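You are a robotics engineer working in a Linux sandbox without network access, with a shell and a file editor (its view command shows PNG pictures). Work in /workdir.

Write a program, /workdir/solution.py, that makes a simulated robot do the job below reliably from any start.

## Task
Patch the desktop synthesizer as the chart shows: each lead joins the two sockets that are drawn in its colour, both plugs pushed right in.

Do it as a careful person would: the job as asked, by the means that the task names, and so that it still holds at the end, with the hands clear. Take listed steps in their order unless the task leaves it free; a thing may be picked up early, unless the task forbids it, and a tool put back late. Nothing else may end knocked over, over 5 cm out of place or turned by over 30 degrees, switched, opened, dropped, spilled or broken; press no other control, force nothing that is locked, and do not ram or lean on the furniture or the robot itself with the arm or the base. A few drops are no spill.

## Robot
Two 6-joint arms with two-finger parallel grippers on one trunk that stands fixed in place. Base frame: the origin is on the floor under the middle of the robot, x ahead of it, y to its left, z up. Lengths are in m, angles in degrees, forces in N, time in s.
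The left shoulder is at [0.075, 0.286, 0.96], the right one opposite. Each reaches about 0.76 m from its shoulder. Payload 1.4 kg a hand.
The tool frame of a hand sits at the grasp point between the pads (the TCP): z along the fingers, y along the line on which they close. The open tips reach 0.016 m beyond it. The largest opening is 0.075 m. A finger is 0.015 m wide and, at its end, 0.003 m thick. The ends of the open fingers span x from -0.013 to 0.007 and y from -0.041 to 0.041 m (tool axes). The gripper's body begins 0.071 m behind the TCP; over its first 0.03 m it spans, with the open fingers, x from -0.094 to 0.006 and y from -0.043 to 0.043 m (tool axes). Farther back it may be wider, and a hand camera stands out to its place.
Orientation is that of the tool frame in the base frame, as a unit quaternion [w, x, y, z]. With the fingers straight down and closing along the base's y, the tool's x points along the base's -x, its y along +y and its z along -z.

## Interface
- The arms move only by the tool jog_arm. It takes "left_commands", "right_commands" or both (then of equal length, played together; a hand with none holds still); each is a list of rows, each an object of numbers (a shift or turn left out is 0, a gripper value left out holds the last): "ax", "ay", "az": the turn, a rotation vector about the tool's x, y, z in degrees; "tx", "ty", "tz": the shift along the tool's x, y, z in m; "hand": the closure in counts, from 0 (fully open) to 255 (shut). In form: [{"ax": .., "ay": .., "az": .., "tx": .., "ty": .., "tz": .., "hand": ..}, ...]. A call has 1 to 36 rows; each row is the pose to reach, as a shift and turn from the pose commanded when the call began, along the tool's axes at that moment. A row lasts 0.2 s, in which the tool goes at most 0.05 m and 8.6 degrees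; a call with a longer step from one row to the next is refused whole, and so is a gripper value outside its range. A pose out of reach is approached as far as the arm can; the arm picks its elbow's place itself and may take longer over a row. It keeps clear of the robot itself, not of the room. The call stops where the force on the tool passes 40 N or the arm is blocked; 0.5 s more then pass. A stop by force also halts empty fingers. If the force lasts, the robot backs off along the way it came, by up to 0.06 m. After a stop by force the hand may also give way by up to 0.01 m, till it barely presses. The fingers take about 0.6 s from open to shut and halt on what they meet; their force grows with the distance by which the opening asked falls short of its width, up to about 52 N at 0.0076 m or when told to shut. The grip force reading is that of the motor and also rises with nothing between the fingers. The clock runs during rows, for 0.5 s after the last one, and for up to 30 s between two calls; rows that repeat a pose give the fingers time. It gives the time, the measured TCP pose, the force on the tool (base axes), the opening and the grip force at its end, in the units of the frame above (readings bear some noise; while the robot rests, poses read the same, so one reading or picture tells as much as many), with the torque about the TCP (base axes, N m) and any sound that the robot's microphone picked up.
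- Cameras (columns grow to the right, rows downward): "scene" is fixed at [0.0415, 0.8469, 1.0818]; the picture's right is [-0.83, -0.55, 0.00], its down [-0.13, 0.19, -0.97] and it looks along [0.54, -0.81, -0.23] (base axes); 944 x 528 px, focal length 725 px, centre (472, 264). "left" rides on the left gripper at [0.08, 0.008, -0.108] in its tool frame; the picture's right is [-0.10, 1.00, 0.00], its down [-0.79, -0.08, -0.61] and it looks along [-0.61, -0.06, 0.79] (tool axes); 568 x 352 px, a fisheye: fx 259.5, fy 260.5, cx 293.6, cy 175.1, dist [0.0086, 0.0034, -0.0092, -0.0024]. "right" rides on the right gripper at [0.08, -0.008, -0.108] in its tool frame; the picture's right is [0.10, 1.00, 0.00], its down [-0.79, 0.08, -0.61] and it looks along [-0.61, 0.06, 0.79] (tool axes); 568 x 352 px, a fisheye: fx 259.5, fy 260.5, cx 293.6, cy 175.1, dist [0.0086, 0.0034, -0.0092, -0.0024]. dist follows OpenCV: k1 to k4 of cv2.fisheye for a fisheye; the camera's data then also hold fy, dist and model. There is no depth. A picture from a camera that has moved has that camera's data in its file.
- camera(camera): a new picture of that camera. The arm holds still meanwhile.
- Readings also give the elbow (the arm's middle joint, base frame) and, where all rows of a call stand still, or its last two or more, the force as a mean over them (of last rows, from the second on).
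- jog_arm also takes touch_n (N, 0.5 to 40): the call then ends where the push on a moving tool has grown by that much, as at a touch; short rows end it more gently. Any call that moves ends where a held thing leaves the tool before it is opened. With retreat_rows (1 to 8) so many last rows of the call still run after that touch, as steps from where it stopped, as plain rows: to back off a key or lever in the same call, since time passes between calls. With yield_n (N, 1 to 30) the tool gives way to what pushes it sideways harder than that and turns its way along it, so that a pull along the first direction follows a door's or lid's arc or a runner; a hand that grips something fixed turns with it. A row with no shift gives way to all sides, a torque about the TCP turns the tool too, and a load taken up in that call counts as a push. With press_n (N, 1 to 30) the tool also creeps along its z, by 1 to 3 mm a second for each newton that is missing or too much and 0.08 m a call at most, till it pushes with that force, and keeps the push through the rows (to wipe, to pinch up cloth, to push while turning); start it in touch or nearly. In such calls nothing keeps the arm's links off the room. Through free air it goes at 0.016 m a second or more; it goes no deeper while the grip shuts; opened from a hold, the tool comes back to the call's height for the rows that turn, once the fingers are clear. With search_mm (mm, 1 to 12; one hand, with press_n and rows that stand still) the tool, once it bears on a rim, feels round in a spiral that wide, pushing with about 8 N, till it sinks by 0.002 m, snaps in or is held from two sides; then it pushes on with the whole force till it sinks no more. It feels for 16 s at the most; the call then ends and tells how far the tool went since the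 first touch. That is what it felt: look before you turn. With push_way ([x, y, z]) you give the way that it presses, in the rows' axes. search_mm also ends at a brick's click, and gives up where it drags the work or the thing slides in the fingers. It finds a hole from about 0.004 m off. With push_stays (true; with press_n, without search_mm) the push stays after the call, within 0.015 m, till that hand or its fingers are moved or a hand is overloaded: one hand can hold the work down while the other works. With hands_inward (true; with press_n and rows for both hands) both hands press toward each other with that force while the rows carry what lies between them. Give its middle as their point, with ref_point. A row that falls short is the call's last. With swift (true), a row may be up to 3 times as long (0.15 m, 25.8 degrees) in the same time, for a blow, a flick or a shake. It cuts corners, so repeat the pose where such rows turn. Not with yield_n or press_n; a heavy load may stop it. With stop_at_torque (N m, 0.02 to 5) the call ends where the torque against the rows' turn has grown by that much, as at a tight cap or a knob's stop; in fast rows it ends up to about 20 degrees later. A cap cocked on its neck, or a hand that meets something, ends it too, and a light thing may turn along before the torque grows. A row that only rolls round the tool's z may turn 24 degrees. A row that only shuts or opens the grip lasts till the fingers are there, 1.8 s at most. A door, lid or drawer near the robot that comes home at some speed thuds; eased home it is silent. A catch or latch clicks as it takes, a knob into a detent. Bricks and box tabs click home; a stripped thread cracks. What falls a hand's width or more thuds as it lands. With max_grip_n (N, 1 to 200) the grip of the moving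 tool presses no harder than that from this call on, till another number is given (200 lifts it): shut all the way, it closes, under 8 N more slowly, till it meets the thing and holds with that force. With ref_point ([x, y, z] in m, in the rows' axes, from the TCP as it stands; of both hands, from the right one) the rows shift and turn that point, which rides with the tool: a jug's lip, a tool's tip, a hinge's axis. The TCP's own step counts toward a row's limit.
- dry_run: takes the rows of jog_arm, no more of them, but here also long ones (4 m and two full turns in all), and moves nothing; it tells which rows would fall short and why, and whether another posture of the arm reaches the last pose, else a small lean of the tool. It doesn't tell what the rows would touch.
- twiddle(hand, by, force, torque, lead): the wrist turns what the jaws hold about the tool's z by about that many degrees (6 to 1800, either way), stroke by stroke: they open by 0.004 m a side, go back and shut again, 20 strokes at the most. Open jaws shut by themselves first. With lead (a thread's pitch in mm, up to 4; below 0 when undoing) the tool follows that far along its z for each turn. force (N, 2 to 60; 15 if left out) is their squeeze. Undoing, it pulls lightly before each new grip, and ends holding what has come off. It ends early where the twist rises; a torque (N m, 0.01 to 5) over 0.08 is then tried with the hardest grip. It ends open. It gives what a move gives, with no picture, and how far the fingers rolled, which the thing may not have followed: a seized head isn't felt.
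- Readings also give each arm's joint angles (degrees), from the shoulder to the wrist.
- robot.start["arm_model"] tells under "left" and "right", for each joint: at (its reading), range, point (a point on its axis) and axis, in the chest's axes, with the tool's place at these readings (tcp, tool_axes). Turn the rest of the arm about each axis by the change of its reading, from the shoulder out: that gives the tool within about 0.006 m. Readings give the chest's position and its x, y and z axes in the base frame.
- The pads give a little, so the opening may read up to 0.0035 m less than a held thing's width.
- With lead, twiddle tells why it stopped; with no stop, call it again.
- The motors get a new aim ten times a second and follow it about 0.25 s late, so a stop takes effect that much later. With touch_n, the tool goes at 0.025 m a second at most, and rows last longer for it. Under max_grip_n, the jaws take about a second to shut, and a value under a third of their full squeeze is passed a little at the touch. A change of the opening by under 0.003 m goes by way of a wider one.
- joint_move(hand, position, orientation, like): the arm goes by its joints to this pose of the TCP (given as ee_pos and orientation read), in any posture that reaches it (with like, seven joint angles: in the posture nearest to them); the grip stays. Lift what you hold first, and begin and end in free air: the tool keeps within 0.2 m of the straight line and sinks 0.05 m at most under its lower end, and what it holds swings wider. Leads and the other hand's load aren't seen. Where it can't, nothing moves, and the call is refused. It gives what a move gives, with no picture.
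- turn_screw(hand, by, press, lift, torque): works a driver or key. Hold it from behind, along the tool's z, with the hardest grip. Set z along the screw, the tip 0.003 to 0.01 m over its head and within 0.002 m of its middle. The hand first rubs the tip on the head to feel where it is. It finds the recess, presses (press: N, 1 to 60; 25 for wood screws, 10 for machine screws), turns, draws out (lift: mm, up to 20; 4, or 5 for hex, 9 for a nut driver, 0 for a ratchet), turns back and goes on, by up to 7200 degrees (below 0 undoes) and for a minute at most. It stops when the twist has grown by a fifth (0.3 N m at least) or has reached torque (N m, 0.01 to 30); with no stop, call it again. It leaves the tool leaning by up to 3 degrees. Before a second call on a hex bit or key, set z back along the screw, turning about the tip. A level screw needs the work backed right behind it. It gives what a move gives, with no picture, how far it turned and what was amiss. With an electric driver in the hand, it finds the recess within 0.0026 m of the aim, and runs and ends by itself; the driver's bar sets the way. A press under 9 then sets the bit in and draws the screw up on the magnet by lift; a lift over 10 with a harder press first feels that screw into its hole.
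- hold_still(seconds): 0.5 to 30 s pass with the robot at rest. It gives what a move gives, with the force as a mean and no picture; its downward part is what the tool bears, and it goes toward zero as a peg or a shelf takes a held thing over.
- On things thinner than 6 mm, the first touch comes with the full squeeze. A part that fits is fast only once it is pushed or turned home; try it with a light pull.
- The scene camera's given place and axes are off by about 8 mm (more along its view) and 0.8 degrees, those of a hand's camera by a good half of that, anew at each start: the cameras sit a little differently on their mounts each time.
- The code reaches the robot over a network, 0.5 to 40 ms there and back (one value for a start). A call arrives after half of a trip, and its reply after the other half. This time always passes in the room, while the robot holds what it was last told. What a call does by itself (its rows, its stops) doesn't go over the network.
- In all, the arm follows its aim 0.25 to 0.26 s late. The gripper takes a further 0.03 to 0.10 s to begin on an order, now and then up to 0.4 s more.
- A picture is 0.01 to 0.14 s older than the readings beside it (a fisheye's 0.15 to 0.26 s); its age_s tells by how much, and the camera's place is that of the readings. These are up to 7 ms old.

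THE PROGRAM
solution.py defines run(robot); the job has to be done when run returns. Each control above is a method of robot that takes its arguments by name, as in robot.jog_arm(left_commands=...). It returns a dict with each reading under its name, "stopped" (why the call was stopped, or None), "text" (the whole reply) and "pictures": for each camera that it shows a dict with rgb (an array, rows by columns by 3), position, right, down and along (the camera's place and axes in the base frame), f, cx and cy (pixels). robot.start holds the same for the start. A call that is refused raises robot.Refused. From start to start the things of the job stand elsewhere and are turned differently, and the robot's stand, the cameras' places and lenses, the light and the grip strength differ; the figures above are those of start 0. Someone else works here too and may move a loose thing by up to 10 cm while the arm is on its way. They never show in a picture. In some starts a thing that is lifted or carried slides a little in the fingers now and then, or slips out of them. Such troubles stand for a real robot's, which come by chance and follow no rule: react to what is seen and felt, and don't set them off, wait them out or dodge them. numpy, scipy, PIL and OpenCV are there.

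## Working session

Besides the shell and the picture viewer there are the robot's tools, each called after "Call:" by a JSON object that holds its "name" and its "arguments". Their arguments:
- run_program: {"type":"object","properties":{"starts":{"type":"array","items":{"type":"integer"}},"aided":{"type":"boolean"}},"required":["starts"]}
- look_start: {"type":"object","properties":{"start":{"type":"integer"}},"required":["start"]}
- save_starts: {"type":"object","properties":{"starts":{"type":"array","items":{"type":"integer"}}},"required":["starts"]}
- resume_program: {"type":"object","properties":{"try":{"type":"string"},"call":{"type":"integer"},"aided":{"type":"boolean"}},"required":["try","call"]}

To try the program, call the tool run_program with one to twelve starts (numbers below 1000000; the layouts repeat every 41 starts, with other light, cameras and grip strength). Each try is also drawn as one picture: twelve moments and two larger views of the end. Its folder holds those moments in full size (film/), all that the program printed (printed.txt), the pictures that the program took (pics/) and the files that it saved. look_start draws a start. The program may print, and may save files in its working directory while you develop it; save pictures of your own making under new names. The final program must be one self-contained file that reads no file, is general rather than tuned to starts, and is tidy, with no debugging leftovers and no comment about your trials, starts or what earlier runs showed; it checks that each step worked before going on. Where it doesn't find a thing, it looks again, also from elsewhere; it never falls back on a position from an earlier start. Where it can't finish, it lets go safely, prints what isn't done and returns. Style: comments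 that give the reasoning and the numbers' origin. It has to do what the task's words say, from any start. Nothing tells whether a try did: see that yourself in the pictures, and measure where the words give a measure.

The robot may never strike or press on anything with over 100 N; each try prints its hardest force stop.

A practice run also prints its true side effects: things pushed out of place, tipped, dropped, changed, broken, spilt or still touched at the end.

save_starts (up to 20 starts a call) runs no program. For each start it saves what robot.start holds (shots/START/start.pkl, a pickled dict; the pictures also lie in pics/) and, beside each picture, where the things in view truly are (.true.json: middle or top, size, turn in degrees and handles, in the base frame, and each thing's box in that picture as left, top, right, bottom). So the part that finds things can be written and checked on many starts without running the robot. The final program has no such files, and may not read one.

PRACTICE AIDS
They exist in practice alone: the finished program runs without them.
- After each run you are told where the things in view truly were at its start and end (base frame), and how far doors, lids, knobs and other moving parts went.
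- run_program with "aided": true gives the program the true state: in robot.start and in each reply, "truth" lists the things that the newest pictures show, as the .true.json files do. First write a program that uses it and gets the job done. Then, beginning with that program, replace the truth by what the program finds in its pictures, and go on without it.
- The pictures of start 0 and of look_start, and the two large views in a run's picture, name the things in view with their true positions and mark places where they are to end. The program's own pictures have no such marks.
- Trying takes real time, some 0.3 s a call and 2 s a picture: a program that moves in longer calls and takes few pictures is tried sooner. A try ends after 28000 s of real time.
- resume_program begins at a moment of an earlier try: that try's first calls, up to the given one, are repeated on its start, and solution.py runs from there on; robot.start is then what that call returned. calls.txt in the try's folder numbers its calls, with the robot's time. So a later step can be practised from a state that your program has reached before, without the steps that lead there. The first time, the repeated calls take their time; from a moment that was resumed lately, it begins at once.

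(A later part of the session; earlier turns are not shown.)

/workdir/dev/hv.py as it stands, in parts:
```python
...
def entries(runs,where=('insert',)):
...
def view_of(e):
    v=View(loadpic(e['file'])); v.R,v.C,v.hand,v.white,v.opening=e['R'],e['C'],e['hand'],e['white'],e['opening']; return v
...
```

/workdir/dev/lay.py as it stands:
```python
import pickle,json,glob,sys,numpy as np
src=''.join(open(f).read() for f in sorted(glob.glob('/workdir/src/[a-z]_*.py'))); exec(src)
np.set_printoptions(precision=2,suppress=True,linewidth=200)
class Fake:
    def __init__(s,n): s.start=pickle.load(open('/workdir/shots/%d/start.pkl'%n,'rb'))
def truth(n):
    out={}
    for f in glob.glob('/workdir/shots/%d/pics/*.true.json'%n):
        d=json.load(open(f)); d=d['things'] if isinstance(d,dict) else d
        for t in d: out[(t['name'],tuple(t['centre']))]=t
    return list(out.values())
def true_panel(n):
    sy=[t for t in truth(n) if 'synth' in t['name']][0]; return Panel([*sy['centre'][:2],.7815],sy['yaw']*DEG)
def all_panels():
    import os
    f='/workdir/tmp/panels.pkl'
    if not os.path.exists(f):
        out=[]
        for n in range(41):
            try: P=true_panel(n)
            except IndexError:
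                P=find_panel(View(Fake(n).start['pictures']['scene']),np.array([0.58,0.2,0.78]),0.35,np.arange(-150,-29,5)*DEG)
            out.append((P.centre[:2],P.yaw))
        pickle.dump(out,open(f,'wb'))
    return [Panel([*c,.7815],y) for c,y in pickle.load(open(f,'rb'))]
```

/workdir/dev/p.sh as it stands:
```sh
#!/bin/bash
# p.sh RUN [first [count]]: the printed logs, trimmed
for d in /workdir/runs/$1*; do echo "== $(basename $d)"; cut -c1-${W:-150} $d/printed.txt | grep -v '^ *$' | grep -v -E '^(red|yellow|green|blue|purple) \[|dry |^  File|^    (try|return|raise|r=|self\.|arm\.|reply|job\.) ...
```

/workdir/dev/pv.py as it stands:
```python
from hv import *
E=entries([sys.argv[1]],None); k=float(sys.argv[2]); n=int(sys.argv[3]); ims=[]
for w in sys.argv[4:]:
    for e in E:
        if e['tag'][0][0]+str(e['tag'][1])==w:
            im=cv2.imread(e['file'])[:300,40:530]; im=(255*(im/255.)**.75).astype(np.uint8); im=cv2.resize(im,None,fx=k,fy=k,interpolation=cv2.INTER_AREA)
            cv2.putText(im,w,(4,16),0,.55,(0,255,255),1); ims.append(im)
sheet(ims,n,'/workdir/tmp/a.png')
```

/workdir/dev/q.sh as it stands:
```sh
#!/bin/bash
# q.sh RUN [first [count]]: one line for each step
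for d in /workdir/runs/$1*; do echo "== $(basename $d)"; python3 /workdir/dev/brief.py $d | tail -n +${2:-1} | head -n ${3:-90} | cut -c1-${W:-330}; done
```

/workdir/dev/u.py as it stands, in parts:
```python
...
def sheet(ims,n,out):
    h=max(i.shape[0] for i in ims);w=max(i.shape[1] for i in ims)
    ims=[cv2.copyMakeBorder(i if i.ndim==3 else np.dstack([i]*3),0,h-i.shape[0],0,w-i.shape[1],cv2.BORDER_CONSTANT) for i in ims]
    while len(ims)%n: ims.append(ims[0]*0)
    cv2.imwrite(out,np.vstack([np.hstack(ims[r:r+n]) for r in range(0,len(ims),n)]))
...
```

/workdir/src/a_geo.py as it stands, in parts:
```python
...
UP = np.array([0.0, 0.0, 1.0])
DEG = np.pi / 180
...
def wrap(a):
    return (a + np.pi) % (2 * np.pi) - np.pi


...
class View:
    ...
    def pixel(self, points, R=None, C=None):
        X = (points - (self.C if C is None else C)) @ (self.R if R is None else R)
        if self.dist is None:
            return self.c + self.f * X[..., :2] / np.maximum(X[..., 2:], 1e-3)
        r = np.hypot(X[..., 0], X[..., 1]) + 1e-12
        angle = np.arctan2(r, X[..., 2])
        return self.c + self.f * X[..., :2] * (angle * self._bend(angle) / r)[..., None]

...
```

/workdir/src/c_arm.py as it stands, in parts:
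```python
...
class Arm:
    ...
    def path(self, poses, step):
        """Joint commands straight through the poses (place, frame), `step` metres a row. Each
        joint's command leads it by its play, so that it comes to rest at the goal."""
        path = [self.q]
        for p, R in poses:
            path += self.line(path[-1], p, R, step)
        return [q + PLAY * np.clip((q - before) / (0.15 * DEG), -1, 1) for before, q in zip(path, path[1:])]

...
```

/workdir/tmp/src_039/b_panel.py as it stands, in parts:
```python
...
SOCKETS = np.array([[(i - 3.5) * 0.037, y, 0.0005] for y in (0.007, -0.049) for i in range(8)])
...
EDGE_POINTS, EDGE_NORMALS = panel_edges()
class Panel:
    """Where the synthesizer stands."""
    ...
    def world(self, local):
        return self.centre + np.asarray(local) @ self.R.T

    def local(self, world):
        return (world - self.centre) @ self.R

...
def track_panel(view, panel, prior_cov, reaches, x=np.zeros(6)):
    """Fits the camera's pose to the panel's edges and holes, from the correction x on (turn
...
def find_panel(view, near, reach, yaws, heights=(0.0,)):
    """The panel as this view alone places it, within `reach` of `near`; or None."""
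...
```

Call:
{"name": "run_program", "arguments": {"starts": [1,12,25,11], "aided": true}}

```text
start 1: the program ran to its end; ended at 973 s after 753 calls; force stops 0; side effects: none; picture: runs/049_start1/film.png
truly, at the start (base frame, m): red patch lead middle [0.394, -0.141, 0.743]; red patch plug middle [0.216, -0.143, 0.745], turned -85.0 degrees; red patch plug middle [0.572, -0.139, 0.745], turned 95.0 degrees; blue patch lead middle [0.395, -0.185, 0.743]; blue patch plug middle [0.217, -0.185, 0.745], turned -85.0 degrees; blue patch plug middle [0.573, -0.185, 0.745], turned 94.0 degrees; green patch lead middle [0.395, -0.21, 0.743]; green patch plug middle [0.217, -0.21, 0.745], turned -84.0 degrees; green patch plug middle [0.573, -0.21, 0.745], turned 94.0 degrees; yellow patch lead middle [0.395, -0.235, 0.743]; yellow patch plug middle [0.217, -0.235, 0.745], turned -84.0 degrees; yellow patch plug middle [0.573, -0.235, 0.745], turned 95.0 degrees; purple patch lead middle [0.395, -0.26, 0.743]; purple patch plug middle [0.217, -0.26, 0.745], turned -84.0 degrees; purple patch plug middle [0.573, -0.26, 0.745], turned 95.0 degrees; desktop synthesizer middle [0.396, 0.298, 0.767], turned -68.0 degrees
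truly, at the end (base frame, m): red patch lead middle [0.377, 0.4, 0.84]; red patch plug middle [0.366, 0.386, 0.794], turned 21.0 degrees; red patch plug middle [0.328, 0.331, 0.794], turned 23.0 degrees; blue patch lead middle [0.453, 0.205, 0.831]; blue patch plug middle [0.437, 0.215, 0.794], turned -21.0 degrees; blue patch plug middle [0.371, 0.228, 0.794], turned 108.0 degrees; green patch lead middle [0.417, 0.287, 0.822]; green patch plug middle [0.409, 0.284, 0.794], turned -22.0 degrees; green patch plug middle [0.343, 0.296, 0.794], turned 173.0 degrees; yellow patch lead middle [0.432, 0.254, 0.83]; yellow patch plug middle [0.385, 0.194, 0.794], turned -18.0 degrees; yellow patch plug middle [0.423, 0.249, 0.794], turned 109.0 degrees; purple patch lead middle [0.363, 0.444, 0.821]; purple patch plug middle [0.352, 0.42, 0.794], turned -25.0 degrees; purple patch plug middle [0.3, 0.399, 0.794], turned -2.0 degrees; desktop synthesizer middle [0.394, 0.298, 0.767], turned -68.0 degrees

start 12: the program ran to its end; ended at 1129 s after 912 calls; force stops 1, the hardest at 40 N; side effects: none; picture: runs/049_start12/film.png
truly, at the start (base frame, m): red patch lead middle [0.436, -0.004, 0.743]; red patch plug middle [0.259, -0.024, 0.745], turned -79.0 degrees; red patch plug middle [0.613, 0.016, 0.745], turned 101.0 degrees; blue patch lead middle [0.445, -0.085, 0.743]; blue patch plug middle [0.267, -0.085, 0.745], turned -85.0 degrees; blue patch plug middle [0.623, -0.085, 0.745], turned 94.0 degrees; green patch lead middle [0.445, -0.11, 0.743]; green patch plug middle [0.267, -0.11, 0.745], turned -84.0 degrees; green patch plug middle [0.623, -0.11, 0.745], turned 94.0 degrees; yellow patch lead middle [0.445, -0.135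, 0.743]; yellow patch plug middle [0.267, -0.135, 0.745], turned -84.0 degrees; yellow patch plug middle [0.623, -0.135, 0.745], turned 95.0 degrees; purple patch lead middle [0.445, -0.16, 0.743]; purple patch plug middle [0.267, -0.16, 0.745], turned -84.0 degrees; purple patch plug middle [0.623, -0.16, 0.745], turned 95.0 degrees; desktop synthesizer middle [0.455, 0.43, 0.767], turned -103.0 degrees
truly, at the end (base frame, m): red patch lead middle [0.468, 0.492, 0.811]; red patch plug middle [0.484, 0.518, 0.794], turned -11.0 degrees; red patch plug middle [0.421, 0.495, 0.794], turned 122.0 degrees; blue patch lead middle [0.466, 0.346, 0.821]; blue patch plug middle [0.442, 0.338, 0.794], turned -13.0 degrees; blue patch plug middle [0.395, 0.387, 0.794], turned 75.0 degrees; green patch lead middle [0.429, 0.461, 0.809]; green patch plug middle [0.458, 0.41, 0.794], turned -17.0 degrees; green patch plug middle [0.412, 0.459, 0.794], turned -108.0 degrees; yellow patch lead middle [0.451, 0.346, 0.82]; yellow patch plug middle [0.45, 0.374, 0.794], turned -14.0 degrees; yellow patch plug middle [0.387, 0.35, 0.794], turned 78.0 degrees; purple patch lead middle [0.487, 0.529, 0.818]; purple patch plug middle [0.492, 0.554, 0.794], turned -60.0 degrees; purple patch plug middle [0.437, 0.567, 0.794], turned 169.0 degrees; desktop synthesizer middle [0.455, 0.43, 0.767], turned -103.0 degrees

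start 25: the program ran to its end; ended at 2190 s after 1229 calls; force stops 2, the hardest at 40 N; side effects: pat blue a on the floor; pat blue b on the floor; picture: runs/049_start25/film.png
truly, at the start (base frame, m): red patch lead middle [0.56, 0.004, 0.743]; red patch plug middle [0.384, -0.023, 0.745], turned -76.0 degrees; red patch plug middle [0.736, 0.031, 0.745], turned 103.0 degrees; blue patch lead middle [0.59, -0.078, 0.743]; blue patch plug middle [0.412, -0.076, 0.745], turned -86.0 degrees; blue patch plug middle [0.768, -0.079, 0.745], turned 93.0 degrees; green patch lead middle [0.595, -0.16, 0.743]; green patch plug middle [0.417, -0.16, 0.745], turned -84.0 degrees; green patch plug middle [0.773, -0.16, 0.745], turned 94.0 degrees; yellow patch lead middle [0.595, -0.185, 0.743]; yellow patch plug middle [0.417, -0.185, 0.745], turned -84.0 degrees; yellow patch plug middle [0.773, -0.185, 0.745], turned 95.0 degrees; purple patch lead middle [0.595, -0.21, 0.743]; purple patch plug middle [0.417, -0.21, 0.745], turned -84.0 degrees; purple patch plug middle [0.773, -0.21, 0.745], turned 95.0 degrees; desktop synthesizer middle [0.558, 0.304, 0.767], turned -67.0 degrees
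truly, at the end (base frame, m): red patch lead middle [0.536, 0.348, 0.812]; red patch plug middle [0.53, 0.393, 0.794], turned 22.0 degrees; red patch plug middle [0.492, 0.337, 0.794], turned -157.0 degrees; blue patch lead middle [0.533, -0.262, 0.006]; blue patch plug middle [0.56, -0.366, 0.006], turned 95.0 degrees; green patch lead middle [0.663, -0.01, 0.744]; green patch plug middle [0.515, 0.022, 0.746], turned -44.0 degrees; green patch plug middle [0.805, -0.115, 0.746], turned -135.0 degrees; yellow patch lead middle [0.569, 0.228, 0.812]; yellow patch plug middle [0.549, 0.201, 0.794], turned -66.0 degrees; yellow patch plug middle [0.587, 0.257, 0.794], turned -112.0 degrees; purple patch lead middle [0.51, 0.422, 0.824]; purple patch plug middle [0.516, 0.427, 0.794], turned -70.0 degrees; purple patch plug middle [0.464, 0.406, 0.794], turned -105.0 degrees; desktop synthesizer middle [0.558, 0.305, 0.767], turned -67.0 degrees

start 11: the program ran to its end; ended at 1126 s after 771 calls; force stops 0; side effects: none; picture: runs/049_start11/film.png
truly, at the start (base frame, m): red patch lead middle [0.546, -0.178, 0.743]; red patch plug middle [0.374, -0.134, 0.745], turned -94.0 degrees; red patch plug middle [0.718, -0.22, 0.745], turned 86.0 degrees; blue patch lead middle [0.53, -0.183, 0.744]; blue patch plug middle [0.353, -0.196, 0.745], turned -93.0 degrees; blue patch plug middle [0.706, -0.161, 0.745], turned 98.0 degrees; green patch lead middle [0.545, -0.31, 0.743]; green patch plug middle [0.367, -0.31, 0.745], turned -84.0 degrees; green patch plug middle [0.723, -0.31, 0.745], turned 94.0 degrees; yellow patch lead middle [0.545, -0.335, 0.743]; yellow patch plug middle [0.367, -0.335, 0.745], turned -84.0 degrees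; yellow patch plug middle [0.723, -0.335, 0.745], turned 95.0 degrees; purple patch lead middle [0.545, -0.36, 0.743]; purple patch plug middle [0.367, -0.36, 0.745], turned -84.0 degrees; purple patch plug middle [0.723, -0.36, 0.745], turned 95.0 degrees; desktop synthesizer middle [0.554, 0.209, 0.767], turned -81.0 degrees
truly, at the end (base frame, m): red patch lead middle [0.545, 0.264, 0.817]; red patch plug middle [0.548, 0.302, 0.794], turned 12.0 degrees; red patch plug middle [0.498, 0.257, 0.794], turned 98.0 degrees; blue patch lead middle [0.585, 0.108, 0.823]; blue patch plug middle [0.575, 0.119, 0.794], turned -79.0 degrees; blue patch plug middle [0.514, 0.147, 0.795], turned 142.0 degrees; green patch lead middle [0.573, 0.183, 0.825]; green patch plug middle [0.564, 0.192, 0.794], turned -81.0 degrees; green patch plug middle [0.503, 0.22, 0.794], turned 134.0 degrees; yellow patch lead middle [0.525, 0.148, 0.809]; yellow patch plug middle [0.519, 0.111, 0.794], turned 51.0 degrees; yellow patch plug middle [0.569, 0.155, 0.794], turned -36.0 degrees; purple patch lead middle [0.547, 0.301, 0.815]; purple patch plug middle [0.543, 0.338, 0.794], turned -79.0 degrees; purple patch plug middle [0.487, 0.33, 0.794], turned 141.0 degrees; desktop synthesizer middle [0.553, 0.209, 0.767], turned -82.0 degrees
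```

```bash
cd /workdir; W=420 dev/q.sh 049
```

```text
== 049_start1
 ov
#20 purple pickr[0.247-0.259]/-178 ST lay <#36 right hand out of reach, : row 3 (row 3: the arm would meet the ro> {r8[4 0 19]t90/-12} #36 !! lay: the right arm was stopped: out of reach
   {r8[4 0 19]t90/-12} #36 !! lay_loose: the right arm was stopped: out of reach
   DOWN ST lay
#46 purple ov pickl[0.4340.059]/-117 {l7[8 0 20]t90/0} tip {l11[-1 -1 23]t2/22} h[-1 0 20]20 s.51 lay #88ins0 {l13[-3 0 22]t1/20} h[-1 0 21]20 s.68 T0.4 L[0 -1 -5] P12/0+17 d-14.2f14(794t1)
#109 purple ov ov ov pickl[0.2220.484]/-168 {l24[0 -2 18]t90/-24} tip {l28[-5 0 20]t11/22} h[-5 0 18]32 s.64 #150ins8@1.05 {l30[-5 0 19]t0/32} h[-5 0 18]32 s.58 T-0. L[0 -1 -3] P12/0+14 d-13.8f8(794t1)
#171 red pickl[0.229-0.143]/-179 {l40[2 3 23]t90/-14} tip {l44[-2 0 21]t3/22} h[-2 0 17]25 s.55 lay #225ins1 {l46[-3 -1 19]t0/25} h[-2 0 19]26 s.69 T0.2 L[0 -1 -4] P12/0+15 d-13.7f11(794t1)
#246 red ov pickl[0.3780.459]/-159 {l54[12 -4 70]t87/0} #252 !! pick: the red plug cannot be gripped as it lies
   DOWN
#254 red ov pickl[0.3760.458]/-152 {l63[13 -1 17]t89/0} tip {l67[-4 1 21]t10/22} h[-4 0 19]31 s.68 #305ins10@0.70 {l69[-5 -1 20]t1/31} h[-4 0 18]31 s.56 T0.5 L[0 -1 -4] P12/0+19 d-13.6f9(794t1)
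#326 green pickr[0.232-0.21]/-179 ST lay pickl[0.420.]/180 {l78[10 -2 17]t90/-0} tip {l82[-4 2 22]t3/22} h[-2 0 18]25 s.53 lay #387ins4 {l84[-4 -1 21]t1/25} h[-2 0 18]24 s.69 T1.1 L[0 -1 -4] P12/0+16 d-13.7f11(794t0)
#410 green ov pickl[0.3080.161]/-147 {l95[6 -3 13]t63/0} tip {l99[-4 2 12]t3/22} h[-4 0 11]26 s.58 #444ins11@0.35 {l101[-4 -2 12]t1/25} h[-3 0 10]25 s.66 T0.1 L[0 -1 -4] P12/0+17 d-14.f2(794t0)
#465 yellow pickr[0.232-0.234]/179 ST lay pickl[0.420.]/180 {l110[8 -2 18]t90/0} tip {l114[-5 2 22]t4/22} h[-3 0 18]26 s.52 lay #525ins14 {l116[-5 -2 21]t1/26} h[-3 0 19]27 s.69 T-0.2 L[0 -1 -4] P12/0+16 d-13.7f10(794t2)
#546 yellow ov pickl[0.2550.092]/-164 {l126[2 -1 18]t80/-8} tip {l130[-5 1 22]t6/22} h[-3 0 19]28 s.50 #584ins5 {l132[-5 0 20]t1/28} h[-3 0 18]27 s.67 T0.9 L[0 -1 -6] P12/0+16 d-13.9f10(794t0)
#605 blue pickr[0.232-0.185]/-179 ST lay pickl[0.420.]/180 {l141[8 -2 18]t90/-0} tip {l145[-2 2 21]t0/22} h[-2 0 20]24 s.52 lay #670ins6 {l147[-3 -1 20]t2/24} h[-3 0 21]26 s.64 T-1.5 L[0 -2 -6] P12/0+16 d-13.7f12(794t3)
#691 blue ov pickl[0.4750.039]/-133 {l157[4 -4 19]t90/-0} tip {l161[-4 1 24]t7/22} h[-3 -1 20]29 s.52 #725ins13 {l163[-5 -2 22]t0/29} h[-3 -1 21]29 s.68 T0.3 L[0 -1 -6] P12/0+19 d-13.8f12(794t0) INSPECT
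  inspect {0: 0.73, 8: 0.64, 1: 0.94, 10: 0.97, 4: 0.83, 11: 0.61, 14: 0.93, 5: 0.7, 6: 0.66, 13: 0.9}
  calls 753
== 049_start11
 ov
#22 purple pickr[0.371-0.361]/-179 ST lay pickl[0.51-0.06]/180 {l6[35 12 66]t90/24} #49 !! pick: the purple plug cannot be gripped as it lies
   DOWN
#51 purple ov pickr[0.511-0.045]/-132 ST lay pickl[0.51-0.06]/180 {l9[20 1 22]t90/25} tip {l13[-4 -2 24]t19/23} h[-3 0 22]24 s.49 lay #113ins0 {l15[-6 0 25]t0/24} h[-4 0 24]24 s.61 T-0.1 L[0 -1 -7] P12/0+19 d-14.6f14(794t0)
#134 purple ov pickl[0.3680.279]/153 {l25[6 2 17]t74/-0} tip {l29[-3 -2 21]t3/22} h[-3 0 20]27 s.48 #167ins8 {l31[-4 0 20]t2/27} h[-5 0 22]27 s.49 T-1.3 L[-1 0 -6] P12/0+17 d-14.3f10(794t2)
#188 red pickl[0.378-0.138]/172 {l40[14 4 20]t90/16} tip {l44[-2 -1 24]t20/23} h[-2 0 24]21 s.49 lay #224ins1 {l46[-3 -1 25]t2/21} h[-3 0 25]21 s.53 T-0.6 L[0 -1 -7] P12/0+18 d-14.5f16(794t0)
#245 red ov pickl[0.3860.21]/-179 {l56[4 0 14]t66/-1} tip {l60[-6 -3 18]t8/22} h[-6 0 17]30 s.56 #278ins10 {l62[-6 0 16]t0/30} h[-5 0 16]32 s.54 T-0.2 L[0 -2 -6] P12/0+18 d-13.7f6(794t2)
#299 green pickr[0.371-0.311]/-178 ST lay pickl[0.465-0.06]/180 {l71[12 3 23]t90/0} tip {l75[-2 -2 23]t18/23} h[-3 0 22]25 s.46 lay #360ins4 {l77[-3 0 22]t1/25} h[-3 0 22]25 s.55 T-0.3 L[0 0 -7] P12/0+18 d-14.7f13(794t0)
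#381 green ov pickl[0.3990.098]/161 {l87[9 0 17]t72/0} tip {l91[-5 1 22]t19/23} h[-4 0 20]29 s.54 #414ins11 {l93[-5 0 20]t0/30} h[-4 0 20]31 s.54 T-0.3 L[-1 -1 -6] P12/0+17 d-14.f10(794t1)
#435 yellow pickr[0.368-0.333]/-166 ST lay pickl[0.405-0.09]/180 {l100[32 1 70]t90/9} #463 !! pick: the yellow plug cannot be gripped as it lies
   DOWN
#465 yellow ov pickr[0.387-0.088]/-105 ST lay pickl[0.465-0.06]/180 {l103[11 3 19]t90/16} tip {l107[-4 2 25]t20/23} h[-3 0 23]25 s.42 lay #527ins14 {l109[-4 0 24]t0/25} h[-4 0 25]26 s.53 T-1.1 L[0 0 -7] P12/0+19 d-15.6f12(794t0)
#548 yellow ov pickl[0.3240.243]/180 {l120[7 -4 18]t81/-0} tip {l124[-3 1 21]t19/23} h[-4 0 20]28 s.47 #584ins5 {l126[-5 0 19]t3/29} h[-4 0 19]30 s.53 T-0.9 L[0 -2 -7] P12/0+18 d-14.5f8(794t1)
#607 blue pickr[0.357-0.199]/175 ST lay pickl[0.405-0.12]/180 {l136[12 -3 16]t90/16} tip {l140[-1 1 27]t18/23} h[-2 -1 25]21 s.46 lay #667ins6 {l142[-3 -1 26]t1/20} h[-2 -1 26]23 s.52 T-1.1 L[0 1 0] L[0 -2 -8] P12/0+14 d-26.9f4(794t1)
#692 blue ov pickl[0.4090.117]/159 {l154[6 -3 18]t70/-0} tip {l158[-3 2 19]t21/23} h[-2 0 18]21 s.45 #725ins13 {l160[-4 0 17]t2/21} h[-3 0 18]21 s.43 T-1.2 L[-1 0 -7] P12/0-18 d-14.f9(797t1) P12/0-19 d-14.7f8(796t2) P25/0-18 d-14.7f8(796t2) P25/-6-18 d-14.5f10(796t8) P25/6+16 d-16.6f5(794t6) INSPECT
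  inspect {0: 0.51, 8: 0.65, 1: 0.68, 10: 0.97, 4: 0.42, 11: 0.58, 14: 0.95, 5: 0.52, 6: 0.62, 13: 0.54}
  calls 771
== 049_start12
 ov
#20 purple pickr[0.262-0.165]/-178 ST lay pickl[0.30.21]/-105 {l8[8 -4 21]t90/-8} #65 !! pick: the purple plug cannot be gripped as it lies
   DOWN
#67 purple ov pickl[0.2940.2]/-78 {l12[7 -3 21]t90/-8} #87 !! pick: the purple plug cannot be gripped as it lies
   DOWN
#89 purple ov pickl[0.2940.201]/-77 {l16[5 -2 22]t90/-8} #109 !! pick: the purple plug cannot be gripped as it lies
   DOWN
#111 purple ov pickl[0.2940.201]/-77 <#127 the force on the tool passed its limit at 40 N (the readings are > {l20[11 2 23]t90/-8} #127 !! pick: the left arm was stopped: stopped in row 3 (left hand): the force on the too
   DOWN
#129 purple ov pickl[0.2940.2]/-77 {l24[8 -3 22]t90/-8} tip {l28[-5 0 22]t10/22} h[-6 0 22]31 s.49 lay #170ins0 {l30[-7 -2 23]t0/31} h[-6 0 22]32 s.48 T-0.6 L[0 0 -8] P12/0+17 d-19.5f5(794t1)
#191 purple ov pickl[0.3020.594]/170 {l40[6 0 13]t71/-0} tip {l44[-4 -1 17]t7/22} h[-4 0 16]28 s.45 #224ins8 {l46[-5 0 16]t0/28} h[-4 0 16]28 s.51 T-0.4 L[0 0 -8] P12/0+16 d-17.2f3(794t0)
#245 red pickl[0.251-0.031]/-174 {l61[7 3 23]t90/-8} tip {l65[-2 1 22]t1/22} h[-3 0 21]23 s.44 lay #309ins1 {l67[-3 0 22]t1/24} h[-3 0 21]24 s.58 T-0.7 L[0 -1 -7] P12/0+16 d-20.2f6(794t0)
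#330 red ov pickl[0.2860.543]/169 {l77[7 -1 16]t72/-0} tip {l81[-5 -1 19]t10/22} h[-5 0 18]30 s.45 #363ins10 {l83[-6 0 17]t1/30} h[-5 0 18]31 s.50 T-0.7 L[0 -1 -6] P12/0+17 d-17.9f2(794t0)
#384 green pickl[0.262-0.115]/-179 {l92[8 1 18]t90/-0} tip OFF:l93 {l96[-4 1 21]t4/22} h[-3 0 20]26 s.45 lay #421ins4 {l98[-4 -1 21]t0/26} h[-4 0 21]26 s.55 T-0.8 L[0 0 -7] P12/0+15 d-16.9f8(794t1)
#442 green ov pickl[0.2730.467]/169 {l108[6 1 17]t72/0} tip <#468 the held thing left the tool> {l110[10 0 7]t51/21} #470 !! tip_up: the left hand does not hold the green plug
   DOWN
#473 green ov pickl[0.3440.259]/132 {l114[9 -1 18]t83/0} tip {l118[-4 -1 24]t6/22} h[-3 -1 23]27 s.46 #506ins11 {l120[-4 0 23]t0/27} h[-4 -1 25]29 s.54 T-1.4 L[1 0 -6] P12/0+16 d-15.9f11(794t1)
#527 yellow pickr[0.261-0.14]/-178 ST lay <#552 right hand out of reach, : row 2 (row 2: the arm would meet the r> {r10[8 3 21]t90/0} #552 !! lay_loose: the right arm was stopped: out of reach
   DOWN ST lay <#559 right hand out of reach, : row 2 (row 2: the arm would meet the r> {r10[8 3 21]t90/0} #559 !! lay_loose: the right arm was stopped: out of reach
   {r10[8 3 21]t90/0} #559 !! put_down: the right arm was stopped: out of reach
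#560 yellow ov pickl[0.405-0.019]/-114 {l130[12 1 22]t90/0} tip {l134[-1 0 21]t2/22} h[-2 0 21]21 s.43 lay #603ins14 {l136[-2 0 20]t2/22} h[-1 -1 20]21 s.40 T-0.8 L[1 0 -5] P12/0+17 d-16.6f9(794t1)
#624 yellow ov ov pickl[0.4120.359]/165 {l146[51 -15 29]t0/-0} #636 !! pick: the yellow plug cannot be gripped as it lies
   DOWN
#638 yellow ov pickl[0.4070.366]/166 {l151[66 18 29]t0/0} #653 !! pick: the yellow plug cannot be gripped as it lies
   DOWN
#655 yellow ov pickl[0.4040.363]/167 {l155[51 -9 28]t0/0} #667 !! pick: the yellow plug cannot be gripped as it lies
   DOWN
#669 yellow ov pickl[0.4040.359]/175 {l159[46 3 12]t0/1} #685 !! pick: the left hand does not hold the yellow plug
   DOWN
#688 yellow ov pickl[0.4060.355]/174 {l162[47 7 31]t0/1} #697 !! pick: the yellow plug cannot be gripped as it lies
   DOWN
#699 yellow ov pickl[0.410.362]/166 {l165[43 7 31]t0/0} #708 !! pick: the yellow plug cannot be gripped as it lies
   DOWN
#710 blue pickl[0.26-0.091]/-179 {l168[9 2 21]t90/0} tip {l172[-2 0 20]t0/22} h[-3 0 21]23 s.40 lay #747ins6 {l174[-2 -1 20]t2/23} h[-3 0 22]25 s.52 T-1.7 L[0 -2 -4] P12/0+15 d-14.9f10(794t4)
#772 blue ov pickl[0.3730.184]/-164 {l186[8 -1 21]t90/-0} tip {l190[-4 0 22]t6/22} h[-4 0 22]28 s.49 #805ins13 {l192[-4 0 21]t0/28} h[-4 0 22]28 s.56 T-1.4 L[0 -3 0] L[0 0 -6] P12/0+14 d-16.5f8(794t1) INSPECT
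  inspect {0: 0.59, 8: 0.42, 1: 0.65, 10: 0.62, 4: 0.63, 11: 0.41, 14: 0.92, 6: 0.78, 13: 0.63}
#836 yellow ov ov ov ov pickl[0.2780.353]/173 {l210[-2 -1 7]t48/-0} tip {l214[-7 0 5]t10/22} h[-7 0 4]33 s.55 #875ins5 {l216[-8 0 4]t1/33} h[-6 0 4]32 s.61 T-0.5 L[0 -1 -4] P12/0-23 d-8.2f0(799t2) P12/0+18 d-15.5f0(794t1) INSPECT
  inspect {0: 0.57, 8: 0.42, 1: 0.65, 10: 0.63, 4: 0.52, 11: 0.41, 14: 0.93, 6: 0.83, 13: 0.63, 5: 0.86}
  calls 912
== 049_start25
 ov
#22 purple pickr[0.417-0.218]/-179 ST lay pickl[0.4650.075]/180 {l8[9 -3 20]t90/0} tip {l12[-2 0 21]t22/23} h[-2 0 21]16 s.40 lay #82ins0 {l14[-4 0 21]t2/16} h[-2 0 20]15 s.36 T-0.5 L[0 0 -7] P12/0+17 d-13.9f13(794t0)
#103 purple ov pickl[0.3980.307]/-138 {l24[6 -2 14]t64/-0} tip {l28[3 -3 8]t8/22} h[0 -1 12]18 s.34 #136ins8 {l30[1 0 7]t5/19} h[2 -1 10]17 s.31 T-2.6 L[0 -1 -6] P12/0+17 d-13.9f2(794t3)
#157 red pickl[0.384-0.033]/-171 {l39[9 2 20]t90/0} tip {l43[-1 0 22]t19/23} h[-2 -1 22]22 s.49 lay #193ins1 {l45[-4 0 23]t2/22} h[-3 0 23]22 s.51 T-1.4 L[0 0 -7] P12/0+18 d-13.8f13(794t1)
#214 red ov pickl[0.6110.36]/-179
  panel moved [0.037 0.003 0.028] OFF:l53 OFF:l54 OFF:l55 {l55[48 -1 25]t0/17} #226 !! pick: the red plug cannot be gripped as it lies
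   DOWN
#228 red ov OFF:l56 ov
  panel moved [-0.041 -0.004 -0.001] OFF:l57 ov ov ov UNPLUG D6:-12 D9:-11 D12:-10 D15:-7 <#255 heard: pop> D18:67 lay #262ins1 {l67[-2 0 24]t6/27} h[0 0 22]30 s.42 T0. L[1 -1 0] L[-2 1 -7] P12/0+18 d-14.3f14(794t1)
#287 red ov pickl[0.3770.274]/-147 {l79[9 -1 17]t73/0} tip {l83[-6 -2 20]t10/22} h[-5 0 20]32 s.46 #320ins10 {l85[-5 0 20]t1/31} h[-6 0 21]34 s.47 T-1.3 L[0 0 -4] P12/0+16 d-13.8f8(794t1)
#341 green ov ov pickr[0.421-0.164]/179 ST lay pickl[0.5250.]/180
  panel moved [0.014 -0.007 0.004] OFF:l92 {l92[18 4 69]t90/16} #373 !! pick: the green plug cannot be gripped as it lies
   DOWN
#375 green ov OFF:r14 pickl[0.5210.018]/-135 {l93[26 10 76]t90/9} #383 !! pick: the green plug cannot be gripped as it lies
   DOWN
#385 green ov OFF:r15 pickl[0.485-0.012]/-137 OFF:l95 {l95[48 15 71]t90/24} #396 !! pick: the green plug cannot be gripped as it lies
   DOWN
#398 green ov OFF:r16 pickl[0.5030.003]/-137 {l96[1 -13 81]t90/8} #406 !! pick: the green plug cannot be gripped as it lies
   DOWN
#408 green ov OFF:r17 pickl[0.5210.019]/-135 {l97[20 -20 69]t90/8} #416 !! pick: the green plug cannot be gripped as it lies
   DOWN
#418 green ov OFF:r18 pickl[0.5210.017]/-136 {l98[19 -16 73]t90/8} #426 !! pick: the green plug cannot be gripped as it lies
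   DOWN
#428 green ov OFF:r19 pickl[0.5210.018]/-134 {l99[30 18 77]t90/10} #436 !! pick: the green plug cannot be gripped as it lies
   DOWN
#438 green ov OFF:r20 pickl[0.5210.018]/-136 {l100[25 -1 81]t90/9} #446 !! pick: the green plug cannot be gripped as it lies
   DOWN
#448 yellow pickr[0.416-0.193]/-177 ST lay pickl[0.4650.075]/180 {l103[4 -15 19]t90/-0} tip
  panel moved [-0.011 0.007 -0.003] OFF:l105 {l107[-3 -4 23]t24/23} h[-3 0 23]23 s.43 lay #509ins14 {l109[-3 1 22]t2/23} h[0 0 21]28 s.43 T-0.8 L[-1 -1 0] L[0 1 0] L[1 -2 0] L[-1 4 0] L[0 -6 -5] P12/0+18 d-13.8f12(794t4)
#548 yellow ov pickl[0.440.204]/-175 {l128[5 0 14]t64/0} tip {l132[-6 -1 14]t20/23} h[-6 0 15]29 s.53 #581ins5 {l134[-6 -1 14]t2/29} h[-6 0 15]29 s.54 T-1.3 L[0 0 -7] P12/0+18 d-14.2f3(794t1)
#602 blue pickl[0.413-0.085]/176 {l143[12 2 23]t90/8} tip {l147[-1 -2 22]t22/23} h[-1 0 23]16 s.41 lay #638ins6
  panel moved [0.013 -0. 0.007] OFF:l148 <#641 the force on the tool passed its limit at 40 N (the readings are > {l148[-2 -2 25]t2/16} #641 !! insert: the left arm was stopped: stopped in row 3 (left hand): the force on the t
   DOWN ST lay <#646 stopped (left hand): the force on the tool passed its limit at 40>
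#651 blue ov pickl[0.499-0.057]/23 OFF:l149 {l149[8 -14 65]t90/22} #661 !! pick: the blue plug cannot be gripped as it lies
   DOWN
#663 blue ov ov pickl[0.491-0.058]/23 {l150[2 -12 77]t90/24} #673 !! pick: the blue plug cannot be gripped as it lies
   DOWN
#675 blue ov pickl[0.5-0.055]/21 {l151[9 -7 76]t90/24} #684 !! pick: the blue plug cannot be gripped as it lies
   DOWN
#686 blue ov pickl[0.498-0.056]/22
  panel moved [-0.012 -0.002 0.] OFF:l152 {l152[9 -11 74]t90/24} #695 !! pick: the blue plug cannot be gripped as it lies
   DOWN
#697 blue ov pickl[0.498-0.056]/20 {l153[9 -11 72]t90/24} #706 !! pick: the blue plug cannot be gripped as it lies
   DOWN
#708 blue ov pickl[0.499-0.055]/22 {l154[7 -13 70]t90/24} #717 !! pick: the blue plug cannot be gripped as it lies
   DOWN
#719 blue ov pickl[0.498-0.056]/22 {l155[4 -19 67]t90/23} #728 !! pick: the blue plug cannot be gripped as it lies
   DOWN INSPECT OFF:l156
  inspect {0: 0.73, 8: 0.51, 1: 0.88, 10: 0.9, 14: 0.74, 5: 0.8}
#736 green ov pickl[0.5250.016]/-133 {l159[36 1 73]t90/16} #744 !! pick: the green plug cannot be gripped as it lies
   DOWN
#746 green ov pickl[0.5260.015]/-134 {l160[30 -5 70]t90/16} #754 !! pick: the green plug cannot be gripped as it lies
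   DOWN
#756 green ov pickl[0.5270.015]/-134 {l161[32 -2 69]t90/16} #764 !! pick: the green plug cannot be gripped as it lies
   DOWN
#766 green ov pickl[0.5280.014]/-133 {l162[30 1 67]t90/16} #774 !! pick: the green plug cannot be gripped as it lies
   DOWN
#776 green ov pickl[0.5280.015]/-134 {l163[39 22 76]t90/17} #784 !! pick: the green plug cannot be gripped as it lies
   DOWN
#786 green ov OFF:r36 pickl[0.504-0.002]/-134 {l164[-2 -2 84]t90/9} #794 !! pick: the green plug cannot be gripped as it lies
   DOWN
#796 green ov pickl[0.5280.014]/-133 {l165[35 8 73]t90/17} #804 !! pick: the green plug cannot be gripped as it lies
   DOWN
#806 green ov pickl[0.5280.014]/-133 {l166[30 -1 69]t90/16} #814 !! pick: the green plug cannot be gripped as it lies
   DOWN
#816 blue ov pickl[0.506-0.059]/21 OFF:l167 {l167[20 0 78]t90/24} #825 !! pick: the blue plug cannot be gripped as it lies
   DOWN
#827 blue ov ov pickl[0.502-0.058]/22 OFF:l168 {l168[16 -6 77]t90/24} #837 !! pick: the blue plug cannot be gripped as it lies
   DOWN
#839 blue ov pickl[0.508-0.058]/21 OFF:l169 {l169[24 4 79]t90/25} #848 !! pick: the blue plug is no longer where it was
   DOWN
#850 blue ov pickl[0.506-0.058]/22 OFF:l170 {l170[22 1 75]t90/25} #860 !! pick: the blue plug is no longer where it was
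   DOWN
#862 blue ov pickl[0.506-0.058]/22 OFF:l171 {l171[16 4 82]t90/24} #871 !! pick: the blue plug is no longer where it was
   DOWN
#873 blue ov pickl[0.506-0.058]/23 OFF:l172 {l172[24 3 81]t90/24} #883 !! pick: the blue plug cannot be gripped as it lies
   DOWN
#885 blue ov pickr[0.509-0.06]/23 ST lay pickl[0.51-0.075]/105 {l173} #926 !! pick: the blue plug is no longer where it was
   DOWN
#928 blue ov pickr[0.58-0.216]/50 ST lay <#953 heard: thud, thud> pickl[0.51-0.075]/105 {l174} #958 !! pick: the blue plug is no longer where it was
   DOWN INSPECT OFF:l175
  inspect {0: 0.71, 8: 0.49, 1: 0.9, 10: 0.84, 14: 0.75, 5: 0.78}
#966 green ov pickl[0.5290.015]/-133 {l178[41 26 68]t90/17} #974 !! pick: the green plug cannot be gripped as it lies
   DOWN
#976 green ov OFF:r56 pickl[0.5-0.006]/-135 {l179[-5 2 82]t90/8} #984 !! pick: the green plug cannot be gripped as it lies
   DOWN
#986 green ov pickl[0.5280.014]/-133 {l180[33 4 70]t90/16} #994 !! pick: the green plug cannot be gripped as it lies
   DOWN
#996 green ov pickl[0.5280.015]/-132 {l181[35 26 70]t90/17} #1004 !! pick: the green plug cannot be gripped as it lies
   DOWN
```

```bash
cd /workdir; dev/p.sh 049_start25 1 3000 | sed -n '/#214/,/#240/p' | grep -v hover | cut -c1-140 | head -24; cd dev; python3 pv.py 049_start25 0.8 3 l52 l53 l54 l56 l57 l92
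```

```text
#214 plug_in red
#214  overview left [0.418 0.528 0.741]
#216      l52 10/15 63/67 h9  @ove
#217  pick left red [0.611 0.36 ]/-179 1
panel moved [0.037 0.003 0.028]
#220      l53 21/28 64/66 h11 OFF red [59.5 28.3 52.9] tilt 0 lean 17 z 794 @pic
#223      l54 2/18 10/44 h0 OFF red [61.7  1.2 33. ] tilt 0 lean 23 z 794 @pic
#226      l55 0/16 2/48 h0 OFF red [48.1 -1.3 24.8] tilt 0 lean 17 z 794 @pic
#226 !! pick: the red plug cannot be gripped as it lies
#226 !! plug_in: the red plug cannot be gripped as it lies
#226 put_down left red
#228 plug_in red
#228  overview left [0.624 0.428 0.784]
#230      l56 1/17 3/53 h0 OFF pur [22.7 18.4 84.9] tilt 0 lean 19 z 794 @ove
#230  overview left [0.483 0.253 0.776]
panel moved [-0.041 -0.004 -0.001]
#232      l57 2/23 46/55 h0 OFF  @ove
#232  overview left [0.473 0.464 0.776]
#234      l58 29/36 68/72 h12  @ove
#234  overview left [0.623 0.093 0.776]
#236      l59 18/18 34/34 h8  @ove
#236  overview left [0.631 0.313 0.776]
#238      l60 22/27 61/63 h10  @ove
#238  unplug 1
```

View /workdir/tmp/a.png

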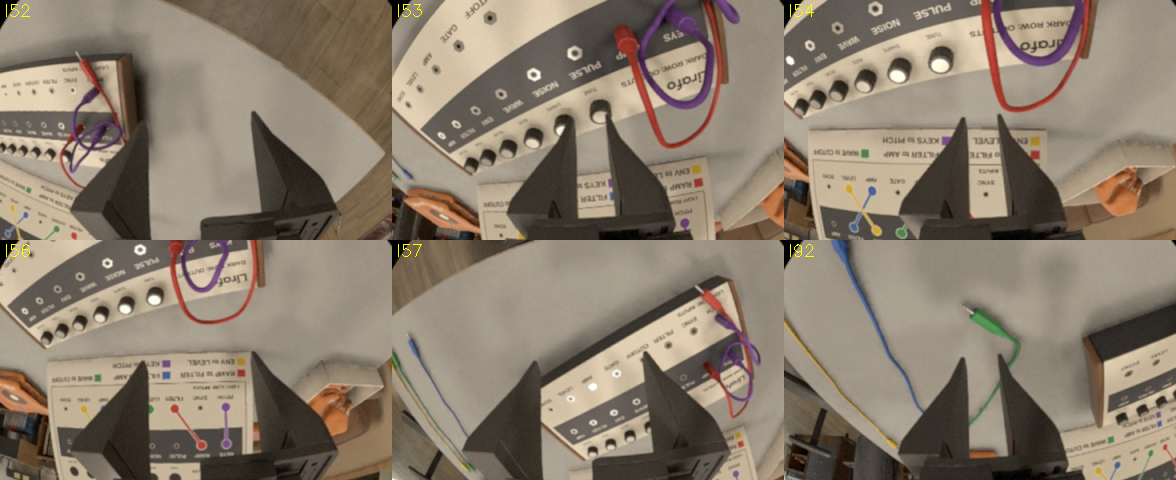

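```bash
cd /workdir; sed -n '216,222p;366,372p' runs/049_start25/calls.txt | cut -c1-200; cat dev/mv.py; cd dev; python3 mv.py 049_start25 214 226;  python3 mv.py 049_start25 366 373; python3 mv.py 049_start25 634 650; cat hv.py | head -30
```

```text
216 316.5 s camera
217 316.8 s dry_run
218 316.8 s dry_run
219 320.8 s jog_arm
220 320.8 s camera
221 321.2 s dry_run
222 324.3 s jog_arm
366 521.4 s jog_arm
367 522.5 s jog_arm
368 524.3 s jog_arm
369 530.0 s jog_arm
370 530.1 s dry_run
371 530.1 s dry_run
372 535.5 s jog_arm
from lay import *
run,a,b=sys.argv[1],int(sys.argv[2]),int(sys.argv[3])
d=glob.glob('../runs/%s*'%run)[0]; M=pickle.load(open(d+'/moves.pkl','rb'))
A={n:Arm(Fake(int(d.split('start')[1])%41),n) for n in ('left','right')}
np.set_printoptions(precision=1)
for m in M:
    if a<=m['n']<=b:
        f=lambda q:A[m['arm']].forward(q)[0]*1e3
        print(m['n'],m['o'][:2],'rows',len(m['path']),'cmd step',f(m['path'][-1])-f(m['a0']),'moved',f(m['q'])-f(m['q0']),'F',m['force'],'lag',(m['path'][-1]-m['q'])/DEG)
215 [] rows 8 cmd step [-109.   143.5  -38.7] moved [-105.2  141.7  -27.3] F [-1.8 -1.9 -1.5] lag [-0.4  0.6 -0.4  0.4 -0.5 -0.3]
219 [] rows 16 cmd step [ 215.4 -156.2  -32.8] moved [ 216.5 -153.1  -29.4] F [-10.2  -1.3  -1.6] lag [ 0.2  1.9 -2.6  2.  -0.1 -0.3]
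222 [] rows 11 cmd step [ 4.  45.5  4.7] moved [ -0.3  41.  -11.7] F [7.6 0.4 0.2] lag [-0.1 -1.   0.3 -0.6  0.4  0.2]
225 [] rows 3 cmd step [-17.1   8.1 -34.4] moved [-10.3   7.6 -18.1] F [-12.1  -2.8  -1. ] lag [-0.2  1.4 -0.3  0.7  0.6  0.6]
366 [] rows 7 cmd step [ -1.8  -4.4 -42. ] moved [ -0.7  -1.9 -36.7] F [-1.   0.2  3.3] lag [ 0.2  0.3  2.1 -1.1  0.   0.1]
367 ['pressing', 'max_grip_n'] rows 2 cmd step [0. 0. 0.] moved [-1.  -0.6 -2.6] F [-0.4 -0.5  1.3] lag [ 0.2  0.4  1.2 -0.4  0.1  0.1]
368 [] rows 5 cmd step [ 1.3  2.  75. ] moved [-1.2 -1.4 60.6] F [4.6 3.8 1. ] lag [ 0.3 -0.6  0.1  0.7  0.1  0.3]
369 [] rows 24 cmd step [-222.7 -413.9  199.3] moved [-224.6 -414.5  202. ] F [-1.9  2.1 -2.2] lag [ 0.1  0.3 -0.1  0.4 -0.3 -0.2]
372 [] rows 22 cmd step [ 231.2 -438.5 -213.4] moved [ 231.9 -436.5 -209. ] F [-7.8  5.3 -1.5] lag [ 0.   1.3 -2.2  1.2 -0.5  0.1]
635 [] rows 13 cmd step [ -3.3  -0.  201.9] moved [ -4.    1.5 207.2] F [-4.1  2.3 -2.6] lag [ 0.1  1.4 -2.6  1.7  0.4 -0.1]
636 [] rows 16 cmd step [-173.8  -53.4    1.6] moved [-169.4  -55.4   -3. ] F [ 3.6 -2.9  1.9] lag [ 0.1 -0.5  0.8  0.2  0.1  0.4]
638 [] rows 26 cmd step [ 185.2  184.4 -165.9] moved [ 183.9  181.9 -157. ] F [-9.3  2.  -2.5] lag [-0.4  1.2 -0.6  0.6  0.1 -0.7]
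639 [] rows 2 cmd step [-0.5  0.7 -2. ] moved [-1.3  0.8 -0.4] F [-9.8  1.8 -2.6] lag [-0.2  0.7  0.5 -0.4  0.5 -0.4]
642 [] rows 6 cmd step [ 1.2 -0.2 46.5] moved [ 2.2  0.1 40. ] F [10.  -2.9  1.1] lag [ 0.1 -1.2  0.8 -0.2  0.1  0.1]
644 [] rows 15 cmd step [ -6.1   1.2 258.7] moved [ -7.9   1.1 258.7] F [ 0.8 -1.2 -0.8] lag [-0.   1.4 -3.5  2.   0.  -0.1]
645 [] rows 31 cmd step [ 115.8 -304.5 -289. ] moved [ 124.  -300.2 -273.9] F [-11.7   7.8   0.5] lag [ 0.4 -1.3  5.2 -2.5 -0.9  0.1]
647 [] rows 27 cmd step [-196.4   -0.7  -74.1] moved [-200.2    3.6  -77.2] F [-5.7  6.1  3.8] lag [ 1.  -0.8  0.9 -2.   0.7 -0.4]
648 [] rows 2 cmd step [ 4.5 -5.4  1. ] moved [ 0.4 -0.6  0.2] F [ 6.8 -3.   7.4] lag [ 0.8 -2.1  4.4 -5.2  0.2 -1.1]
649 ['pressing', 'max_grip_n'] rows 2 cmd step [0. 0. 0.] moved [-4.5  1.5 -8.5] F [-2.7  3.6  3.3] lag [ 0.6 -2.   2.4 -4.3  0.1 -1. ]
650 [] rows 3 cmd step [-3.4  0.3 37.8] moved [-3.7 -3.6 35.3] F [-6.4  4.9  0.9] lag [ 0.3 -2.2  2.1 -3.2 -0.  -1.1]
from lay import *
from u import loadpic, sheet, plots
import os
def entries(runs,where=('insert',)):
    out=[]
    for r in runs:
        for d in sorted(glob.glob('/workdir/runs/%s*'%r)):
            if not os.path.exists(d+'/log.pkl'): continue
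            L=pickle.load(open(d+'/log.pkl','rb')); fs={a:sorted(glob.glob(d+'/pics/*_%s.png'%a),key=lambda f:int(os.path.basename(f).split('_')[0])) for a in ('left','right')}
            for e in L:
                if where and not (e.get('where') and e['where'][-1] in where): continue
                a,i=e['tag']; f=fs[a][i-1+(len(fs[a])>0 and os.path.basename(fs[a][0]).startswith('000'))] if i<=len(fs[a]) else None
                if f: e['file']=f; e['run']=os.path.basename(d); out.append(e)
    return out
def view_of(e):
    v=View(loadpic(e['file'])); v.R,v.C,v.hand,v.white,v.opening=e['R'],e['C'],e['hand'],e['white'],e['opening']; return v
if __name__=='__main__':
    E=entries([sys.argv[1]],None); want=list(map(int,sys.argv[2:])); ims=[]
    for e in E:
        if e['tag'][0]=='left' and e['tag'][1] in want:
            v=view_of(e); im=v.rgb[105:255,255:325,::-1]; im=(255*(im/255.)**.55).astype(np.uint8); im=cv2.resize(im,None,fx=3.5,fy=3.5,interpolation=cv2.INTER_CUBIC)
            cv2.putText(im,str(e['tag'][1]),(4,16),0,.55,(0,255,255),1); ims.append(im)
    sheet(ims,6,'/workdir/tmp/a.png')
```

```bash
cd /workdir/dev; cat > t_off.py <<'EOF'
from hv import *
E=entries([sys.argv[1]],None); ims=[]
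for w in sys.argv[2:]:
    i=[j for j,e in enumerate(E) if e['tag'][0][0]+str(e['tag'][1])==w][0]; e=E[i]; v=view_of(e); P=Panel(*E[i-1]['panel'])
    im=v.rgb[...,::-1].copy(); im=cv2.resize(im,None,fx=1.1,fy=1.1)
    for uv in v.pixel(P.world(np.vstack([EDGE_POINTS,SOCKETS]))): cv2.circle(im,tuple((uv*1.1).astype(int)),1,(0,255,0),-1)
    seen=find_panel(v,P.centre,0.13,P.yaw+np.arange(-30,31,4)*DEG)
    s=''
    if seen is not None:
        x0=np.r_[UP*wrap(P.yaw-seen.yaw),P.world(seen.local(v.C))-v.C]
        x,info,share=track_panel(v,P,np.diag([3*DEG]*3+[.03]*3)**2,(18,9,4,2.5),x0)
        s='turn %s shift %s %s'%((x[:3]/DEG).round(1),(x[3:]*1e3).round(),share)
    print(w,s,json.load(open(e['file'][:-4]+'.json')).get('age_s') if os.path.exists(e['file'][:-4]+'.json') else '')
    cv2.putText(im,w,(4,16),0,.55,(0,255,255),1); ims.append(im)
sheet(ims,2,'/workdir/tmp/a.png')
EOF
python3 t_off.py 049_start25 l53 l92 l148 l152
```

```text
l53 turn [-0.6  6.1  0.3] shift [-23.  -2. -20.] 1.1612903225806452 0.179
l92 turn [ 1.8  1.7 -0.1] shift [-11.   4.  -8.] 1.0857142857142856 0.189
l148 turn [ 0.3  0.3 -0.2] shift [-13.  -1.  -7.] 1.0294117647058822 0.177
l152 turn [ 0.8  1.1 -0.2] shift [ 9.  1. -1.] 1.0 0.198
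```

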